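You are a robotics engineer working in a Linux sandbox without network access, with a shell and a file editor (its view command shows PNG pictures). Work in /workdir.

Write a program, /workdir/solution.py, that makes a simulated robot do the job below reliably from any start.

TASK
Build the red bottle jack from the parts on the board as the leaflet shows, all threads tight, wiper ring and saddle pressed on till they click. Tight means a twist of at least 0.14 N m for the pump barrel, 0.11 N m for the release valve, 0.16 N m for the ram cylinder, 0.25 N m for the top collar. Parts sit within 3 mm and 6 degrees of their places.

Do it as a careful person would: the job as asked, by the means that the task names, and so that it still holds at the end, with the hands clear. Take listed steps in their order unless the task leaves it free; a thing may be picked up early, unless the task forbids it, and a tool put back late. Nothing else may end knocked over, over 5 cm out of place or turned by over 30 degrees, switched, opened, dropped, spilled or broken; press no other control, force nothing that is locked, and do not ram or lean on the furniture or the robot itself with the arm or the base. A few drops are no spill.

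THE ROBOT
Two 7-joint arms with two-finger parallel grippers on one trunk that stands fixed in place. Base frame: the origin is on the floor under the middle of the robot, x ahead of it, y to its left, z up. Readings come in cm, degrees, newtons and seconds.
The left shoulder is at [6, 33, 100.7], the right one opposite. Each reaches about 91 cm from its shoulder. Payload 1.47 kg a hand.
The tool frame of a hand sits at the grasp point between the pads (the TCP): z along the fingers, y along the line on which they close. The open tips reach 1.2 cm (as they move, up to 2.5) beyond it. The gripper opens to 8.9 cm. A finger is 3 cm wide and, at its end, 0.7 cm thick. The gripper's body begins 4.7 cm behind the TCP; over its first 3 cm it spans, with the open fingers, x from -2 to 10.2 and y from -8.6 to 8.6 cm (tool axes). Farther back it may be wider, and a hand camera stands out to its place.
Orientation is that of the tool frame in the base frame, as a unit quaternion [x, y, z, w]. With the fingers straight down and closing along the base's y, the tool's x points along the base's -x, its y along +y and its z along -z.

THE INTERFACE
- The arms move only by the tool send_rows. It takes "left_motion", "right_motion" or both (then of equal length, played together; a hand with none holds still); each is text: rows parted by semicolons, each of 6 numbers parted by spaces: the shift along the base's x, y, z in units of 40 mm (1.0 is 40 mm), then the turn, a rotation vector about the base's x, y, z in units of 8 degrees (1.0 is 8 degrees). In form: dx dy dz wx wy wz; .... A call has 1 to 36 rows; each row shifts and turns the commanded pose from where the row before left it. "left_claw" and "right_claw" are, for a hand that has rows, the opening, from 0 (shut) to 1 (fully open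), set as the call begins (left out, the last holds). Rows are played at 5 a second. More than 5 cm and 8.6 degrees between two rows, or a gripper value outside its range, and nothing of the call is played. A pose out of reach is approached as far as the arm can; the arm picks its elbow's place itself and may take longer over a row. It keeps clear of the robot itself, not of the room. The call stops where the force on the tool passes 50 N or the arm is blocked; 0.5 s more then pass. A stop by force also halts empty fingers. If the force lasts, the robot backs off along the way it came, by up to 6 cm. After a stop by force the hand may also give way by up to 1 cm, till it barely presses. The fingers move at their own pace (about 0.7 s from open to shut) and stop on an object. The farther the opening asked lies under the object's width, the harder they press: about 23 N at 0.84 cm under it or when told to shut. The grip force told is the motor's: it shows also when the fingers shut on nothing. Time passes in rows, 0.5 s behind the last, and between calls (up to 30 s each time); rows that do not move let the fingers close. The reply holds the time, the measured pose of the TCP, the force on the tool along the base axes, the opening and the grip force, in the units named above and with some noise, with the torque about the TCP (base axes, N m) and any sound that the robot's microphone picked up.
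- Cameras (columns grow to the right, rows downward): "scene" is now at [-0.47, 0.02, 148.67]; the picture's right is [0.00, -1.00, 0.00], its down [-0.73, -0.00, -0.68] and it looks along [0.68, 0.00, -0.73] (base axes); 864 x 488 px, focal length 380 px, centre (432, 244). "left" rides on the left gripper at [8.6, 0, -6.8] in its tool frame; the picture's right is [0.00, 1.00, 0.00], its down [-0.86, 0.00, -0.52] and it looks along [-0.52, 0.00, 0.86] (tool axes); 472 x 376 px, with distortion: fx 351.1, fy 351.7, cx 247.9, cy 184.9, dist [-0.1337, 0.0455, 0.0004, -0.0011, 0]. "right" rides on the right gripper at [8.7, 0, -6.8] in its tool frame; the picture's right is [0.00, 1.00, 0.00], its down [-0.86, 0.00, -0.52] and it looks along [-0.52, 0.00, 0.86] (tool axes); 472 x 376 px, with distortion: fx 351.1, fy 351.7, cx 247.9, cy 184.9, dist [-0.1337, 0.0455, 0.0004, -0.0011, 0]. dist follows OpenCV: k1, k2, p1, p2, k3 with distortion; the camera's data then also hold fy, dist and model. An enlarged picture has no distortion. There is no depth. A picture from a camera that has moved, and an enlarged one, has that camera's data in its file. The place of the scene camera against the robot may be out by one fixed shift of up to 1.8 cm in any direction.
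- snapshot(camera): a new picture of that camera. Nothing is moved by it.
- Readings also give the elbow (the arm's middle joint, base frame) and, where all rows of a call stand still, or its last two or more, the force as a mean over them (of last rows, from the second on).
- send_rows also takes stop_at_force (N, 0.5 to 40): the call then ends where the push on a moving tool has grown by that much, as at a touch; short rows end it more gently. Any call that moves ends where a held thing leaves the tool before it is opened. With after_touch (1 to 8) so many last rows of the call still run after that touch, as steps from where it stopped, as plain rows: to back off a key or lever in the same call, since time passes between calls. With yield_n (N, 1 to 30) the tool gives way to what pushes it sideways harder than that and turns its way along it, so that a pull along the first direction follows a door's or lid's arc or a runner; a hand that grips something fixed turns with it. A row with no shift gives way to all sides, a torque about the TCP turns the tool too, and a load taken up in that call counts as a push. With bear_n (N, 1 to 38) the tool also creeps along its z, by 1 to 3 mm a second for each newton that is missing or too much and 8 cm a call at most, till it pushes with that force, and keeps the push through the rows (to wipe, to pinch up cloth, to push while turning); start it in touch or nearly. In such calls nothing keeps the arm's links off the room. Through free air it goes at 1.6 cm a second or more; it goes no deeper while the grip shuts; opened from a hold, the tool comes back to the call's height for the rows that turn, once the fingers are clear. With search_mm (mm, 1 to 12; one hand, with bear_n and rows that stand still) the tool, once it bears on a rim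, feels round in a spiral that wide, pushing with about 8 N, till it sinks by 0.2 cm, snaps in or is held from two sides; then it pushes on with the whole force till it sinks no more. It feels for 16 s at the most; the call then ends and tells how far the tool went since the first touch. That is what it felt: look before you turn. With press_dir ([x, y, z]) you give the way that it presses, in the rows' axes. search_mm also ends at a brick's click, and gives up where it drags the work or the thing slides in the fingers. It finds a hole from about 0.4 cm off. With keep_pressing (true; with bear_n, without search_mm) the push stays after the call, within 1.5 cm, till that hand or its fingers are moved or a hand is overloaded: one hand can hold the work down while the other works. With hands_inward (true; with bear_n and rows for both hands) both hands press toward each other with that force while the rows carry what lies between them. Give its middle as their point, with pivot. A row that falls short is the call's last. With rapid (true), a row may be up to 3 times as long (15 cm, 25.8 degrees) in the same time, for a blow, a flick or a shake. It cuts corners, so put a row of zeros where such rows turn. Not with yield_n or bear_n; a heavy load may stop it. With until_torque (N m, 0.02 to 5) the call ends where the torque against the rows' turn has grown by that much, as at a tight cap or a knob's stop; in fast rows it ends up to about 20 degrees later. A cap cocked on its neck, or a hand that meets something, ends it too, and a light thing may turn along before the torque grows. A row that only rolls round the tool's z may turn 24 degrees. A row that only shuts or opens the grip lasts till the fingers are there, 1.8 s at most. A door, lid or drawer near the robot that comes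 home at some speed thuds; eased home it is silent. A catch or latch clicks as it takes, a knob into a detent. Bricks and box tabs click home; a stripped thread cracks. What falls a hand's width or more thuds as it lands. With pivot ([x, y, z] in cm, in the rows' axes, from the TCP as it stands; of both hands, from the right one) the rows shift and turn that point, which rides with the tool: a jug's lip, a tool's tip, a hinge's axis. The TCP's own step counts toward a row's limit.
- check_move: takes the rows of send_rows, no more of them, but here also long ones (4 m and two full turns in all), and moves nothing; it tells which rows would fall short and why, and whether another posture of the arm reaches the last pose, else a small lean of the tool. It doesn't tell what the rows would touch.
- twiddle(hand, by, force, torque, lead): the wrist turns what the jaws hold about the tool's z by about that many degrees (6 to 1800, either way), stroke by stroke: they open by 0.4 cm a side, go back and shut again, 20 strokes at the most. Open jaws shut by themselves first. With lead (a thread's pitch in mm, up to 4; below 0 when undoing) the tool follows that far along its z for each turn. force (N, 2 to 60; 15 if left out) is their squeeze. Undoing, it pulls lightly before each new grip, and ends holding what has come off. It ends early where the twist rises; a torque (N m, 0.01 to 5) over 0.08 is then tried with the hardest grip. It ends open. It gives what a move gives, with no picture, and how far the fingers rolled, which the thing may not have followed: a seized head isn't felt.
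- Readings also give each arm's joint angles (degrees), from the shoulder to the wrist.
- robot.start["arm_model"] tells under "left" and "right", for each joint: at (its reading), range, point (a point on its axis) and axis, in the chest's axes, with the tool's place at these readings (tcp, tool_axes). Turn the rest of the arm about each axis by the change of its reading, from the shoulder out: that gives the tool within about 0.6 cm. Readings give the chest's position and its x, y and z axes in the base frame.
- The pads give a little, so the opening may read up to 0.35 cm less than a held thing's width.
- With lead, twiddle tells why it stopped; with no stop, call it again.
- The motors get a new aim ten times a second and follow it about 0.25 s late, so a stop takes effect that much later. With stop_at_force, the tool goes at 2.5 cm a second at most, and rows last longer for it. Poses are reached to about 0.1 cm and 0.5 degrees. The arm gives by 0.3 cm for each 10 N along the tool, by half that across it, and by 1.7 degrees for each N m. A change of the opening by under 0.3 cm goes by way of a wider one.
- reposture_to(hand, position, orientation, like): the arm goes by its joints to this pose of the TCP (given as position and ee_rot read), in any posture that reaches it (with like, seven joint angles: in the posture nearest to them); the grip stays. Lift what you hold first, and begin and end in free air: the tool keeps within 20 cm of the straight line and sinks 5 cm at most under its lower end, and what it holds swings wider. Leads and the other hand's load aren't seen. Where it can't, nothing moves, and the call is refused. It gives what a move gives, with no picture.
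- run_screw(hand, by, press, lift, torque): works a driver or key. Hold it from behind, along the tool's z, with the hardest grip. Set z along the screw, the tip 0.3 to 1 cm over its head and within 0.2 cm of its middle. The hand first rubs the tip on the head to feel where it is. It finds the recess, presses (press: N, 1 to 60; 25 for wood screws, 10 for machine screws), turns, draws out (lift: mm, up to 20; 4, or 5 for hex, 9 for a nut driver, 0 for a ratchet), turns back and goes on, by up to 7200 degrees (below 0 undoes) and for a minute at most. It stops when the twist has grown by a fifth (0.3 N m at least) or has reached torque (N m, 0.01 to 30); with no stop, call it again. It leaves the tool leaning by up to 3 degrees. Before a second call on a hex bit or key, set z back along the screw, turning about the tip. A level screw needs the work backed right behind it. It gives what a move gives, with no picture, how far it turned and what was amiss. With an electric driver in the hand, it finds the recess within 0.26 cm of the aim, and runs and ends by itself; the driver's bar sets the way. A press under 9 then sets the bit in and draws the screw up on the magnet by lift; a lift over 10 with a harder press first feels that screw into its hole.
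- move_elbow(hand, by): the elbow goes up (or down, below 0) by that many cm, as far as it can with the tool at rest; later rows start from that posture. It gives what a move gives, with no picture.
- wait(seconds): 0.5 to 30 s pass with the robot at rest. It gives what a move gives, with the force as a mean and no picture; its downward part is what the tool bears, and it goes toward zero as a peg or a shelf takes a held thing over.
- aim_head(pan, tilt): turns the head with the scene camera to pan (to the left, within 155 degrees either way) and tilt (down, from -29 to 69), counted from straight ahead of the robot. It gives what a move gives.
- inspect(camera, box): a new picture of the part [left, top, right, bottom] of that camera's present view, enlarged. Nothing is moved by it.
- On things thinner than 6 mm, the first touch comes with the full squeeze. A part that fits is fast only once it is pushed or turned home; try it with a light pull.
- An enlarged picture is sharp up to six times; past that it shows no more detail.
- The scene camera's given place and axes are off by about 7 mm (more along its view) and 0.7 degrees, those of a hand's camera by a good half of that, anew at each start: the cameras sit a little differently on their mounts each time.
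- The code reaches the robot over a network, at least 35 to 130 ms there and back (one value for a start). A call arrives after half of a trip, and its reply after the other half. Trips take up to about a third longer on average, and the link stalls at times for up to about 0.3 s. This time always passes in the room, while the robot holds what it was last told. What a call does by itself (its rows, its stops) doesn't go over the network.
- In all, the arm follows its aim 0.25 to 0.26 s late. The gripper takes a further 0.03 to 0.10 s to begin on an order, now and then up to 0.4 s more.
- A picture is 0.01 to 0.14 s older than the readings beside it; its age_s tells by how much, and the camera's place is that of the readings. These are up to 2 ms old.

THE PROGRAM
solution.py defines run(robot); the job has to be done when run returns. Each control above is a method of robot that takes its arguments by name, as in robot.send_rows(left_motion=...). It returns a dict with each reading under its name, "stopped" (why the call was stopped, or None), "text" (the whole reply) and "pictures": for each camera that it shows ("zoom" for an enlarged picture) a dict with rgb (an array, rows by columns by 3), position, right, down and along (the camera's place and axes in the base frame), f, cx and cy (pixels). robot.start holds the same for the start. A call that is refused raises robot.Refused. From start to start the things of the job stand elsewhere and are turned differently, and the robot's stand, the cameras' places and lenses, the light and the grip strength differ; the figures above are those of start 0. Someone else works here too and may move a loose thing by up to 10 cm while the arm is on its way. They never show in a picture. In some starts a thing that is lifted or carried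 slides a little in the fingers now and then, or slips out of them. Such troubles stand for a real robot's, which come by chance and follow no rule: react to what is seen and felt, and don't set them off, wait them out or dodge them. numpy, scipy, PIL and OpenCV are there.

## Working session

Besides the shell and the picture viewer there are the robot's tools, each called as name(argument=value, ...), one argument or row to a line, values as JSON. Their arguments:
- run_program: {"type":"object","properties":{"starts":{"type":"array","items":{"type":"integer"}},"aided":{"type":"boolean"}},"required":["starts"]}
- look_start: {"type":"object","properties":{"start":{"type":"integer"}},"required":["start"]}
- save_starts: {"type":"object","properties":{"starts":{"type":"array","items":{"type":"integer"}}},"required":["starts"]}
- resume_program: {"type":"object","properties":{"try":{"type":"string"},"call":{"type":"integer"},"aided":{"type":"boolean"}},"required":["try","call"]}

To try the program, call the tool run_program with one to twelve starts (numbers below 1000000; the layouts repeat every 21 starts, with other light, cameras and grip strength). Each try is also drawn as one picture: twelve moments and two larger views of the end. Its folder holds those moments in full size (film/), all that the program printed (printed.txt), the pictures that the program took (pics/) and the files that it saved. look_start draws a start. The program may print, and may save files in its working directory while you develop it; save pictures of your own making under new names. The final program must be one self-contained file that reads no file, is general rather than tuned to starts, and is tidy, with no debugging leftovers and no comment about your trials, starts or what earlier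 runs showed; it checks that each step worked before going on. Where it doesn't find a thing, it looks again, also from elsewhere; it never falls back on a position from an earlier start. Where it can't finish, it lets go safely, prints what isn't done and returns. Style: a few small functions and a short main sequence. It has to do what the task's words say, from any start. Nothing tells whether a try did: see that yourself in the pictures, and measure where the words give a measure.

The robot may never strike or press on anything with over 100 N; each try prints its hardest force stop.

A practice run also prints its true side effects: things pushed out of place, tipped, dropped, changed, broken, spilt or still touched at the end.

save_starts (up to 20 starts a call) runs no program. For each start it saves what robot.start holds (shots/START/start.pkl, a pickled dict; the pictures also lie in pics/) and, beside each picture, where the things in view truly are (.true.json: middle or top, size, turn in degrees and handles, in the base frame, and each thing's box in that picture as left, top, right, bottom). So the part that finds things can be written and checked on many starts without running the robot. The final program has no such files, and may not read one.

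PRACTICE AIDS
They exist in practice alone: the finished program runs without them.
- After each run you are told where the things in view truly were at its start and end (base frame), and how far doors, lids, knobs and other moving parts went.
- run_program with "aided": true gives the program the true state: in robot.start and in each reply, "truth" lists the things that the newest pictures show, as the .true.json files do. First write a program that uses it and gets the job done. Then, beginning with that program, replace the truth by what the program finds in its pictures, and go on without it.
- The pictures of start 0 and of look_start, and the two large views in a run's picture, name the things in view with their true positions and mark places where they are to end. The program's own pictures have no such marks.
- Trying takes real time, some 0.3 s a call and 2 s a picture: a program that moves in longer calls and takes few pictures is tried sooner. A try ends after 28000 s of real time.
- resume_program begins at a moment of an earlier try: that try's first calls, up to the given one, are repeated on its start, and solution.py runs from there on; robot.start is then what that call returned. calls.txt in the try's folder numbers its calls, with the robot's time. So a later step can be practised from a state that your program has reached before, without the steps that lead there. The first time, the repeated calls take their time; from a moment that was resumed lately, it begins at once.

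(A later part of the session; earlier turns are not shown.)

View /tmp/m.png

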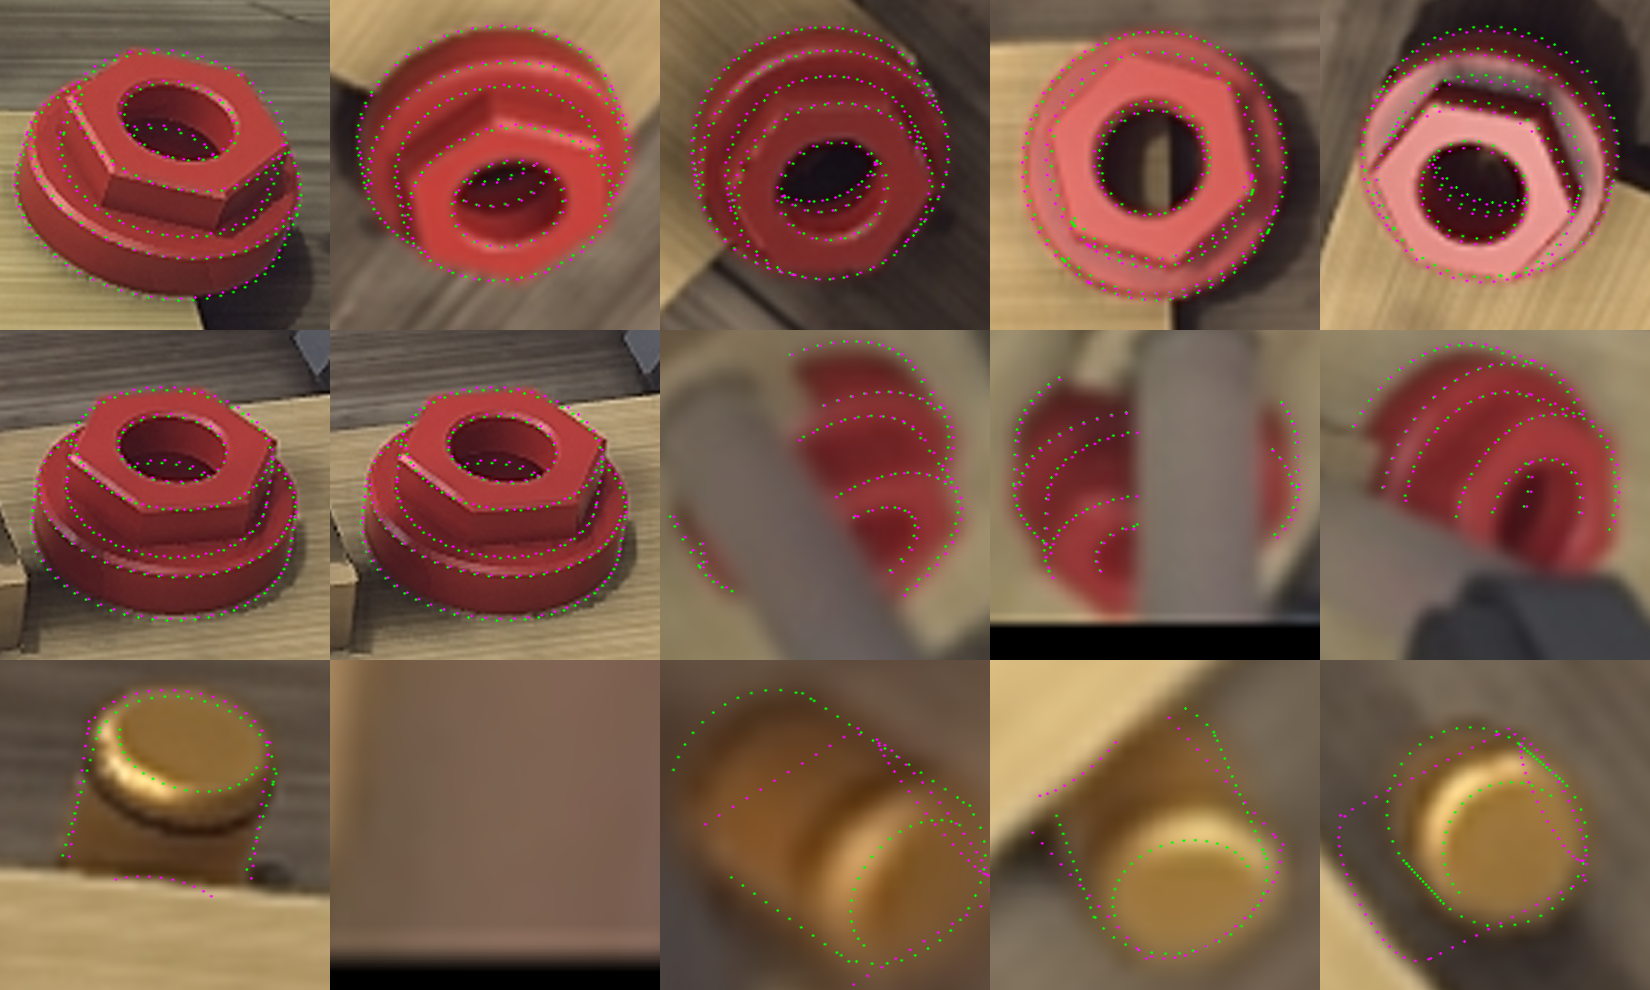

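```bash
cd /workdir/dev; cat src/a_base.py src/b_parts.py
```

```text
"""Build the red bottle jack as its leaflet shows.

Lengths are in cm and angles in degrees. Poses are 4x4 matrices in the board frame: its origin is on
the board's top under the middle of the jack's base, x points to the back, y to the left and z up.
A part's own frame has its origin at its foot and z along its axis.
"""
import copy
import itertools
from collections import namedtuple
from functools import cache, cached_property

import cv2
import numpy as np
from scipy import ndimage, optimize
from scipy.spatial.transform import Rotation


class Trouble(Exception):
    """Something did not go as planned."""


# ---------------------------------------------------------------- geometry

UP = np.array([0.0, 0.0, 1.0])


def shift(x, y=0.0, z=0.0):
    xyz = np.stack(np.broadcast_arrays(x, y, z), -1)
    pose = np.tile(np.eye(4), xyz.shape[:-1] + (1, 1))
    pose[..., :3, 3] = xyz
    return pose


def turn(x=0.0, y=0.0, z=0.0):
    vector = np.stack(np.broadcast_arrays(x, y, z), -1)
    pose = np.tile(np.eye(4), vector.shape[:-1] + (1, 1))
    matrix = Rotation.from_rotvec(vector.reshape(-1, 3), degrees=True).as_matrix()
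    pose[..., :3, :3] = matrix.reshape(vector.shape + (3,))
    return pose


def inverse(pose):
    return np.linalg.inv(pose)


def carry(pose, points):
    """Points (n, 3) of a frame, as seen from outside; pose may be a stack of poses."""
    return np.asarray(points, float) @ np.swapaxes(pose[..., :3, :3], -1, -2) + pose[..., None, :3, 3]


def length(vectors):
    return np.sqrt(np.einsum('...i,...i', vectors, vectors))


def unit(vectors):
    return vectors / (length(vectors)[..., None] + 1e-9)


def wrap(angle):
    return (angle + 180) % 360 - 180


def heading(vector):
    return np.degrees(np.arctan2(vector[..., 1], vector[..., 0]))


def angle_between(a, b):
    return np.degrees(np.arccos(np.clip((unit(a) * unit(b)).sum(-1), -1, 1)))


def rotation_vector(pose):
    return Rotation.from_matrix(pose[..., :3, :3]).as_rotvec(degrees=True)


def lean_to(axis):
    """The shortest rotation vector that takes the vertical to this axis."""
    return unit(np.cross(UP, axis) + [1e-6, 0, 0]) * angle_between(UP, axis)[..., None]


def raised(pose, height):
    return shift(0, 0, height) @ pose


def grid(*values):
    return [a.ravel() for a in np.meshgrid(*values, indexing='ij')]


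@cache
def rounded_rectangle(x, y, radius, spacing):
    """Evenly spaced points round a widened rectangle, and the way outward at each."""
    angle = np.radians(np.r_[0:361:5] + 2.5)
    outward = np.c_[np.cos(angle), np.sin(angle), 0 * angle]
    corners = np.sign(outward) * [x, y, 0] + radius * outward
    run = np.r_[0, length(np.diff(corners, axis=0)).cumsum()]
    stops = np.linspace(0, run[-1], max(12, int(run[-1] / spacing)), endpoint=False)
    points = np.transpose([np.interp(stops, run, values) for values in corners.T])
    return points, unit(np.cross(np.roll(points, -1, 0) - np.roll(points, 1, 0), UP))


class Solid:
    """A box over the ranges x, y, z, widened sideways by a radius (so also a cylinder), with a bore along z."""

    def __init__(self, x, y, z, radius=0.0, bore=0.0, colour=None, bevel=0.1):
        low, high = np.array([np.broadcast_to(span, 2) for span in (x, y, z)], float).T
        self.pose, self.half = shift(*(low + high) / 2), (high - low) / 2
        self.radius, self.bore, self.colour, self.bevel = radius, bore, colour, bevel
        self.size = self.half + [radius, radius, 0]

    def at(self, pose):
        moved = copy.copy(self)
        moved.pose = pose @ self.pose
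        return moved

    def local(self, points):
        return (points - self.pose[:3, 3]) @ self.pose[:3, :3]

    def distance(self, points):
        x, y, z = (np.abs(self.local(points)) - self.half).T
        side = np.sqrt(x.clip(0) ** 2 + y.clip(0) ** 2) + np.maximum(x, y).clip(max=0) - self.radius
        return np.sqrt(side.clip(0) ** 2 + z.clip(0) ** 2) + np.maximum(side, z).clip(max=0)

    def hides(self, points, eye, margin):
        start = self.local(points)
        ray, size = self.local(eye) - start + 1e-9, self.size + margin - 0.3 * self.bevel
        one, two = (-size - start) / ray, (size - start) / ray
        enter, leave = np.minimum(one, two).max(1).clip(0), np.maximum(one, two).min(1).clip(max=1)
        if not self.half[:2].any():
            speed = length(ray[:, :2])
            nearest = -(start * ray)[:, :2].sum(1) / speed ** 2
            miss = length((start + nearest[:, None] * ray)[:, :2])
            chord = np.sqrt((size[0] ** 2 - miss ** 2).clip(0)) / speed
            enter, leave = np.maximum(enter, nearest - chord), np.minimum(leave, nearest + chord)
        widest = np.maximum(*[length((start + t[:, None] * ray)[:, :2]) for t in (enter, leave)])
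        return (enter < leave) & ((widest > self.bore - margin) | (self.bore == 0))

    def rim(self, spacing):
        return rounded_rectangle(*self.half[:2], self.radius, spacing)

    def outline(self, eye, spacing):
        """Points on the edges that are seen from the eye, and the way outward at each."""
        eye, points, outward = self.local(eye), [], []
        walls = [(1, *self.rim(spacing))] + [(-1, *rounded_rectangle(0, 0, self.bore, spacing))] * (self.bore > 0)
        for (facing, rim, side), end in itertools.product(walls, (-UP, UP)):
            side, edge = facing * side, rim + end * self.half
            on_side, on_end = ((eye - edge) * side).sum(1), (eye - edge) @ end
            normal = unit(on_end[:, None] * side - on_side[:, None] * end) * np.sign(on_end)[:, None]
            rounding = np.where((on_side * on_end < 0)[:, None], normal - side - end, -0.8 * side)
            shown = (on_side > 0) | (on_end > 0)
            points.append((edge + self.bevel * (facing > 0) * rounding)[shown])
            outward.append(normal[shown])
        rim, _ = self.rim(self.size[0] / 15)
        bearing = np.angle(1 - (rim[:, 0] + 1j * rim[:, 1]) / (eye[0] + 1j * eye[1] + 1e-9))
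        heights = np.arange(spacing / 2 - self.half[2], self.half[2] - spacing / 4, spacing)[:, None] * UP
        for sign in (-1, 1) * bool(np.ptp(bearing) < 2.5):
            foot = rim[np.argmax(sign * bearing)]
            points.append(foot + heights)
            outward.append(0 * heights + sign * unit(np.cross(UP, foot - eye)))
        return carry(self.pose, np.vstack(points)), np.vstack(outward) @ self.pose[:3, :3].T


def distance(solids, points, far=3.0):
    """The signed distance from each point to the nearest solid, as far as it is under `far`."""
    flat = points.reshape(-1, 3)
    nearest = np.full(len(flat), far)
    low, high = flat.min(0, initial=np.inf) - far, flat.max(0, initial=-np.inf) + far
    for solid in solids:
        middle, extent = solid.pose[:3, 3], np.abs(solid.pose[:3, :3]) @ solid.size
        if np.all(middle + extent > low) and np.all(middle - extent < high):
            np.minimum(nearest, solid.distance(flat), out=nearest)
    return nearest.reshape(points.shape[:-1])


def hidden(solids, points, eye, margin=-0.02):
    return np.any([solid.hides(points, eye, margin) for solid in solids] + [np.zeros(len(points), bool)], axis=0)


# ---------------------------------------------------------------- the parts and the board

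BENCH, BENCH_EDGE = -1.4, -18.0


class Part:
    """A part's shape, and its pose as last seen."""

    def __init__(self, name, *pieces):
        self.name, self.pieces = name, pieces
        self.height = max(piece.pose[2, 3] + piece.half[2] for piece in pieces)
        self.spacing = np.clip(self.height / 12, 0.25, 0.5)
        self.skin = np.vstack([carry(piece.pose, piece.rim(0.9)[0] + z * UP) for piece in pieces
                               for z in np.linspace(-1, 1, 3 + int(2 * piece.half[2])) * piece.half[2]])
        self.home = {'ram': shift(1, -12.8), 'tank seal': shift(-8, 20.5, 1.2), 'wiper ring': shift(-9.3, 4.5, 1.2), 'release valve': shift(-8.5, 12.2) @ turn(z=90)}.get(name)
        self.pose = None

    def middle(self, pose):
        return pose[..., :3, 3] + pose[..., :3, 2] * self.height / 2

    def solids(self, pose):
        return [piece.at(pose) for piece in self.pieces]


def tube(low, high, radius, bore, colour, bevel=0.12):
    return Solid(0, 0, (low, high), radius, bore, colour, bevel)


def post(x, y, long, wide, high, bore=0.0):
    return Solid((x - long / 2, x + long / 2), (y - wide / 2, y + wide / 2), (0, high), bore=bore)


PARTS = [
    Part('check valve', tube(0, 1.8, 0.73, 0, 'yellow', 0.2)),
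    Part('pump barrel', tube(0, 0.6, 0.78, 0.55, 'steel'), tube(0.6, 2.2, 1.2, 0.55, 'steel'), tube(2.2, 4.6, 1.03, 0.58, 'steel')),
    Part('pump plunger', tube(0, 3.5, 0.52, 0, 'steel'), tube(3.5, 5.4, 0.83, 0, 'black', 0.25)),
    Part('release valve', tube(0, 2.5, 0.45, 0, 'steel'), Solid((-1.5, 1.5), (-0.3, 0.3), (2.5, 4.1), colour='yellow')),
    Part('ram cylinder', tube(0, 11.2, 1.5, 1.15, 'steel')),
    Part('tank seal', tube(0, 0.6, 2.8, 2.42, 'black')),
    Part('oil tank', tube(0, 9.6, 2.7, 2.43, 'red')),
    Part('ram', tube(0, 12.9, 1.1, 0, 'steel'), tube(12.9, 14.2, 1.1, 0.58, 'steel')),
    Part('top collar', tube(0, 1.2, 2.8, 1.5, 'red'), tube(1.2, 2.5, 2.15, 1.15, 'red')),
    Part('wiper ring', tube(0, 0.9, 1.6, 1.15, 'blue', 0.2)),
    Part('saddle', tube(0, 1.3, 0.55, 0, 'steel'), tube(1.3, 2.3, 1.5, 0, 'black', 0.22)),
]
BASE = [Solid((-2.7, 2.7), (-5.8, 5.8), (0, 0.7), 1.2), Solid((-2.1, 2.1), (-5.45, 5.45), (0.7, 2), 1.2),
        Solid(0, 0, (2, 3.3), 2.35, 1.55), Solid(0, -5.2, (2, 3.4), 1.3, 0.83), Solid(0, 5.2, (1.99, 2), 0.55, bevel=0)]
HOLDERS = [post(-9.3, -4, 2.3, 2.3, 1, 0.65), post(-8.5, -17.5, 3, 3, 0.4, 0.85), post(-8.5, -23.2, 2.5, 2.5, 1.8, 0.62),
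           post(1, -12.8, 3.7, 3.7, 2, 1.2), post(1, 13, 4.5, 4.5, 1.2, 1.6), post(-8.5, 12.2, 2.5, 2.5, 1.4, 0.6),
           *[post(-9.3, 4.5 + y, 3.8, 0.8, 1.2) for y in (-1.1, 1.1)],
           *[post(-8, 20.5 + y, 6.2, 0.8, 1.2) for y in (-1.8, 1.8)],
           *[post(x, 0, 1, 10.4, 0.6) for x in (-4.5, 4.5)], *[post(0, y, 5, 1, 0.6) for y in (-7.6, 7.6)]]
BENCH_TOP = Solid((BENCH_EDGE, 80), (-150, 150), (BENCH - 5, BENCH))
BOARD = Solid((-13.5, 6.5), (-28, 28), (BENCH + 0.2, 0))
VICE = [Solid((-15.3, -6), (-49.5, -35.5), (BENCH, 0), 1.5), Solid((-15, -4.3), (-47.2, -37.8), (0, 5.6)),
        Solid((-18, -10.5), (-48.6, -36.4), (7, 11.3)), Solid((-23, -14), (-46, -39), (0, 9)),
        Solid((-24.3, -23.1), (-51, -34), (2.6, 3.8))]
LEAFLET = [Solid((-9.6, 9.6), (-21, 21), (BENCH, BENCH + 0.3)),
           Solid((0, 0.4), (-21, 21), (0, 30)).at(shift(-9.6, 0, BENCH) @ turn(y=28))]
```

```bash
cd /workdir/dev; cat src/c_arm.py src/d_view.py
```

```text
# ---------------------------------------------------------------- the arms

FINGERS_DOWN = turn(x=180)
OPEN = 8.9
LENS, LENS_AXIS = np.array([8.66, 0, -6.8]), np.array([-0.5168, 0, 0.8561])
UPPER_ARM, FOREARM, WRIST_OFFSET, HAND_LENGTH = 29.8, 35.1, 7.6, 24.7
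FULL_STRETCH = 63.7


def tip_reach(opening):
    """How far the finger tips lie beyond the TCP: their linkage swings them forward as they close."""
    return np.sqrt(5.5 ** 2 - (opening / 2 - 0.9) ** 2) - 3.0


def hand_solids(opening):
    """The fingers, their linkage, the gripper's body and the wrist, in the tool frame."""
    tip, gap = tip_reach(opening), opening / 2
    finger = [Solid((-1.5, 1.5), (gap, gap + 0.7), (tip - 4.1, tip)),
              Solid((-1.0, 1.0), (gap, gap + 1.4), (tip - 5.5, tip - 0.9)),
              Solid((-1.5, 1.5), (gap, 5.6 + 0.36 * opening), (-9, tip - 5))]
    body = [Solid((-2.3, 3.8), (-5.2, 5.2), (-15.5, -5)), Solid(0, 0, (-30, -15), 4.2)]
    return finger + [solid.at(turn(z=180)) for solid in finger] + body


def tool_pose(point, lean, roll):
    """The tool at a point, leaning by a level rotation vector, with its camera toward the heading `roll`."""
    return shift(*np.moveaxis(point, -1, 0)) @ turn(*np.moveaxis(lean, -1, 0)) @ turn(z=roll) @ FINGERS_DOWN


class Arm:
    """One arm: its last readings in the board frame, a model of its reach, and checked moves."""

    def __init__(self, robot, name):
        self.robot, self.name = robot, name
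        self.side = 1 if name == 'left' else -1
        self.from_robot = np.eye(4)
        self.mount = np.add(robot.start['chest position'], robot.start['arm_model'][name]['point'][0])
        self.reply = robot.start

    def reading(self, what):
        return np.array(self.reply[f'{self.name}_{what}'], float)

    @property
    def pose(self):
        pose = shift(*self.reading('position'))
        pose[:3, :3] = Rotation.from_quat(self.reading('ee_rot')).as_matrix()
        return self.from_robot @ pose

    @property
    def shoulder(self):
        return carry(self.from_robot, [self.mount])[0]

    @property
    def opening(self):
        return float(self.reading('gripper_width'))

    @property
    def force(self):
        return self.from_robot[:3, :3] @ self.reading('wrist_force')

    def posture(self, poses):
        """Wrist, elbow, stretch, and the last two joints' angles that the arm roughly takes at tool poses."""
        axis = poses[..., :3, 2]
        back = poses[..., :3, 3] - HAND_LENGTH * axis
        elbow = self.shoulder
        for _ in range(2):
            inward = unit(np.cross(axis, np.cross(elbow - back, axis)))
            wrist = back + WRIST_OFFSET * inward
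            stretch, line = length(wrist - self.shoulder), unit(wrist - self.shoulder)
            along = np.clip((UPPER_ARM ** 2 - FOREARM ** 2 + stretch ** 2) / (2 * stretch), -UPPER_ARM, UPPER_ARM)
            across = unit(np.cross(UP, line))
            out = 0.94 * np.cross(line, across) + 0.34 * self.side * across
            elbow = self.shoulder + along[..., None] * line + (np.sqrt(UPPER_ARM ** 2 - along ** 2) - 7)[..., None] * out
        roll = np.degrees(np.arctan2(-(inward * poses[..., :3, 1]).sum(-1), -(inward * poses[..., :3, 0]).sum(-1)))
        return wrist, elbow, stretch, angle_between(wrist - elbow, axis), roll

    def strain(self, poses):
        """Zero for easy poses, rising toward the arm's limits, and infinite beyond them."""
        _, _, stretch, bend, roll = self.posture(poses)
        excess = np.stack([(stretch - 61) / (FULL_STRETCH - 61), (28 - stretch) / 8, (np.abs(roll) - 135) / 28,
                           (45 - bend) / 27, (bend - 135) / 20]).clip(0)
        return np.where(excess.max(0) > 1, np.inf, (excess ** 2).sum(0))

    def coordinates(self, pose):
        """Position, lean and roll of a pose; the roll is counted the way the last joint can turn."""
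        lean = lean_to(-pose[:3, 2])
        roll = heading((turn(*-lean) @ pose)[:3, 0])
        middle = heading(pose[:3, 3] - self.shoulder) + self.posture(pose)[4]
        return np.r_[pose[:3, 3], lean, middle + wrap(roll - middle)]

    def path(self, stops, step=3.0, swing=7.5):
        """Closely spaced poses through the stops."""
        poses = [stops[0][None]]
        for a, b in itertools.pairwise(map(self.coordinates, stops)):
            d = b - a
            count = int(max(length(d[:3]) / step, 1.05 * np.hypot(length(d[3:6]), d[6]) / swing)) + 1
            while True:
                c = np.linspace(a, b, count + 1)
                leg = tool_pose(c[:, :3], c[:, 3:6], c[:, 6])
                if length(rotation_vector(leg[1:] @ inverse(leg[:-1]))).max() <= swing:
                    break
                count += 1
            poses.append(leg[1:])
        return np.concatenate(poses)

    def rows(self, poses):
        """The steps between poses, in the robot's axes and the rows' units."""
        poses = inverse(self.from_robot) @ poses
        return np.c_[np.diff(poses[:, :3, 3], axis=0) / 4, rotation_vector(poses[1:] @ inverse(poses[:-1])) / 8]

    def motion(self, rows):
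        return {f'{self.name}_motion': ';'.join(' '.join(f'{v:.4f}' for v in row) for row in rows)}

    def send(self, rows, opening=None, **options):
        if opening is not None:
            options[f'{self.name}_claw'] = float(np.clip(opening / OPEN, 0, 1))
        self.reply = self.robot.send_rows(**self.motion(rows), **options)
        return self.reply['stopped']

    def rest(self, rows=1, opening=None, **options):
        return self.send(np.zeros((rows, 6)), opening, **options)

    def can_follow(self, stops):
        for step, swing in ((10, 25), (20, 45), (40, 80)):
            rows = self.rows(self.path([self.pose, *stops], step, swing))
            if len(rows) <= 36:
                break
        try:
            return 'every row is in reach' in self.robot.check_move(**self.motion(rows))['text']
        except self.robot.Refused:
            return False

    def go(self, *stops, step=3.0, opening=None, **options):
        rows = self.rows(self.path([self.pose, *stops], step))
        for first in range(0, len(rows), 36):
            stopped = self.send(rows[first:first + 36], opening, **options)
            if stopped or 'out of reach' in self.reply['text']:
                raise Trouble(f'the {self.name} arm did not get there ({stopped or "out of reach"})')

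    def settle(self, goal, point=(0, 0, 2.5), within=0.05):
        """Correct what the joints' friction leaves over, till a point of the tool is where it should be."""
        for _ in range(6):
            if length(carry(goal, [point]) - carry(self.pose, [point]))[0] < within:
                return
            self.go(goal)

    def parking_pose(self, work):
        """Beside the robot, out of the other arm's way and out of the head's view of the work."""
        direction = heading(work - self.shoulder) + 72 * self.side
        frame = shift(*self.shoulder) @ turn(z=direction)
        return tool_pose(carry(frame, [[31, 0, 19]])[0], np.zeros(3), direction - 90 * self.side)


# ---------------------------------------------------------------- pictures

def sample(image, pixels):
    """The image's values at pixel coordinates (..., 2), interpolated."""
    flat = pixels.reshape(-1, 2).astype('f4')
    padded = np.resize(flat, (-(-max(len(flat), 1) // 1024), 1024, 2))
    values = cv2.remap(image, padded, None, cv2.INTER_LINEAR, borderMode=cv2.BORDER_REPLICATE)
    return values.reshape((-1,) + image.shape[2:])[:len(flat)].reshape(pixels.shape[:-1] + image.shape[2:])


class View:
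    """A picture without lens distortion, and the pose of the camera that took it."""

    def __init__(self, camera, picture):
        self.camera = camera
        self.focal = np.array([picture['f'], picture.get('fy', picture['f'])])
        self.centre = np.array([picture['cx'], picture['cy']]) - 0.5
        self.rgb = np.ascontiguousarray(picture['rgb'])
        self.matrix = np.vstack([np.c_[np.diag(self.focal), self.centre], UP])
        if 'dist' in picture:
            self.rgb = cv2.undistort(self.rgb, self.matrix, np.array(picture['dist'], float))
        self.given = np.eye(4)
        self.given[:3] = np.transpose([picture[key] for key in ('right', 'down', 'along', 'position')])
        self.pose = self.given
        self.blockers = []

    @cached_property
    def tones(self):
        """Brightness and two colour differences, weighted so that a shadow counts less than a change of colour."""
        mix = np.array([[0.3, 0.4, 0.3], [1.5, -1.5, 0], [1, 1, -2]], 'f4')
        return cv2.GaussianBlur(self.rgb.astype('f4') @ mix.T, (0, 0), 0.7)

    @cached_property
    def colours(self):
        return colour_layers(self)

    @cached_property
    def unblocked(self):
        mask = np.ones(self.rgb.shape[:2], 'f4')
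        for solid in self.blockers:
            corners = carry(solid.pose, np.transpose(grid(*[(-1, 1)] * 3)) * (solid.size + 0.15))
            if ((corners - self.eye) @ self.pose[:3, 2]).min() > 1:
                cv2.fillConvexPoly(mask, cv2.convexHull(self.pixels(corners).astype('i4')), 0)
        return mask

    def shows(self, points, others=()):
        inside = (np.abs(self.pixels(points) / self.rgb.shape[1::-1] - 0.5) < 0.485).all(1)
        solids = [*others, *self.blockers]
        if solids and inside.any():
            middle = points.mean(0)
            way = unit(self.eye - middle)
            aside = length(np.cross([solid.pose[:3, 3] for solid in solids] - middle, way)) - length(points - middle).max()
            near = itertools.compress(solids, aside < length(np.array([solid.size for solid in solids])))
            inside[inside] = ~hidden(near, points[inside] + 0.25 * way, self.eye, 0.1)
        return inside

    @property
    def eye(self):
        return self.pose[:3, 3]

    def pixels(self, points):
        local = (points - self.eye) @ self.pose[:3, :3]
        return local[..., :2] / np.maximum(local[..., 2:], 0.1) * self.focal + self.centre

    def local_rays(self, pixels):
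        flat = (pixels - self.centre) / self.focal
        return unit(np.concatenate([flat, np.ones_like(flat[..., :1])], -1))

    def rays(self, pixels):
        return self.local_rays(pixels) @ self.pose[:3, :3].T


def find_board(view):
    """The board's rough pose from one picture: a red base with a grey ring, on a yellow board."""
    red, green, blue = np.moveaxis(np.log(view.rgb.astype('f4') + 12), -1, 0)
    is_red = (red - green > 0.55) & (green - blue < 0.3)
    yellow = np.clip((green - blue - 0.22) * 6, -1, 1) * (red - green < 0.45)
    maps = cv2.GaussianBlur(np.dstack([is_red * 2 - 1, yellow]).astype('f4'), (0, 0), 1.2)
    x, y = grid(np.arange(-17.25, 10), np.arange(-31.5, 32))
    on_base, by_base = (abs(x) < 3.5) & (abs(y) < 6.6), (abs(x) < 6.5) & (abs(y) < 9.5)
    on_ring, on_board = abs(np.hypot(x, y) - 1.95) < 0.4, (abs(x + 3.5) < 10) & (abs(y) < 28)
    points = np.c_[x, y, 2.0 * on_base + 1.3 * on_ring]
    weights = np.c_[np.where(on_base & ~on_ring, 4, -2 * by_base), np.where(on_board, 1, -1.5) * ~by_base]

    def poses(ray, depth, yaw):
        return shift(*np.moveaxis(view.eye + np.multiply.outer(depth, ray) - 2 * UP, -1, 0)) @ turn(z=yaw)

    def score(pose):
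        return (sample(maps, view.pixels(carry(pose, points))) * weights).sum((-1, -2)) / np.abs(weights).sum()

    _, _, stats, middles = cv2.connectedComponentsWithStats(is_red.astype('u1'))
    guesses = []
    for area, middle in zip(stats[1:, cv2.CC_STAT_AREA], middles[1:]):
        depth = view.focal[0] * np.sqrt(75 / area)
        if 40 < depth < 180:
            guesses.extend(poses(view.rays(middle), *grid(depth * np.arange(0.7, 1.4, 0.06), np.arange(0, 360, 7.5))))
    if not guesses:
        return None
    best = guesses[np.argmax([score(pose) for pose in guesses])]
    found = optimize.minimize(lambda v: -score(best @ shift(*v[:3]) @ turn(z=v[3])), np.zeros(4), method='Nelder-Mead',
                              options={'initial_simplex': 2 * np.eye(5, 4)})
    trace('board score', -found.fun)  # DEV
    return best @ shift(*found.x[:3]) @ turn(z=found.x[3]) if -found.fun > 0.45 else None


def calibrate(views):
    """How each camera truly sits on its mount: the rays to features seen twice have to meet."""
    sift = cv2.SIFT_create(nfeatures=1200, contrastThreshold=0.015, enable_precise_upscale=True)
    found = [sift.detectAndCompute(cv2.cvtColor(view.rgb, cv2.COLOR_RGB2GRAY), None) for view in views]
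    rays = [view.local_rays(cv2.KeyPoint_convert(points)) for view, (points, _) in zip(views, found)]
    matches = [(i, j, rays[i][best.queryIdx], rays[j][best.trainIdx])
               for i, j in itertools.combinations(range(len(views)), 2) if length(views[i].eye - views[j].eye) > 3
               for best, second in cv2.BFMatcher().knnMatch(found[i][1], found[j][1], k=2)
               if best.distance < 0.75 * second.distance]
    first, second, first_rays, second_rays = map(np.array, zip(*matches))
    cameras, which = np.unique([view.camera for view in views], return_inverse=True)
    poses = np.array([view.pose for view in views])

    def mounts(values):
        values = values.reshape(-1, 6).T
        return shift(*values[:3]) @ turn(*values[3:])

    def misses(values, chosen=slice(None)):
        true = poses @ mounts(values)[which]
        one, two = true[first[chosen]], true[second[chosen]]
        a = np.einsum('nij,nj->ni', one[:, :3, :3], first_rays[chosen])
        b = np.einsum('nij,nj->ni', two[:, :3, :3], second_rays[chosen])
        between, normal = two[:, :3, 3] - one[:, :3, 3], np.cross(a, b)
        miss = (between * normal).sum(1) / np.hypot(length(np.cross(between, a)), length(np.cross(between, b)))
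        depth = (np.cross(between, b) * normal).sum(1) / (length(normal) ** 2 + 1e-12)
        return 350 * miss, one[:, 2, 3] + depth * a[:, 2]

    values = np.zeros(6 * len(cameras))
    for limit in (16, 6, 2, 1):
        miss, height = misses(values)
        good = (np.abs(miss) < limit) & (np.abs(height - 4) < 13)
        values = optimize.least_squares(lambda v: np.r_[misses(v, good)[0], np.tile(0.05 * v, 60)], values,
                                        loss='cauchy', f_scale=limit / 4).x
    trace('calibration', good.sum(), len(good), misses(values, good)[0].std(), values)  # DEV
    return dict(zip(cameras, mounts(values)))
```

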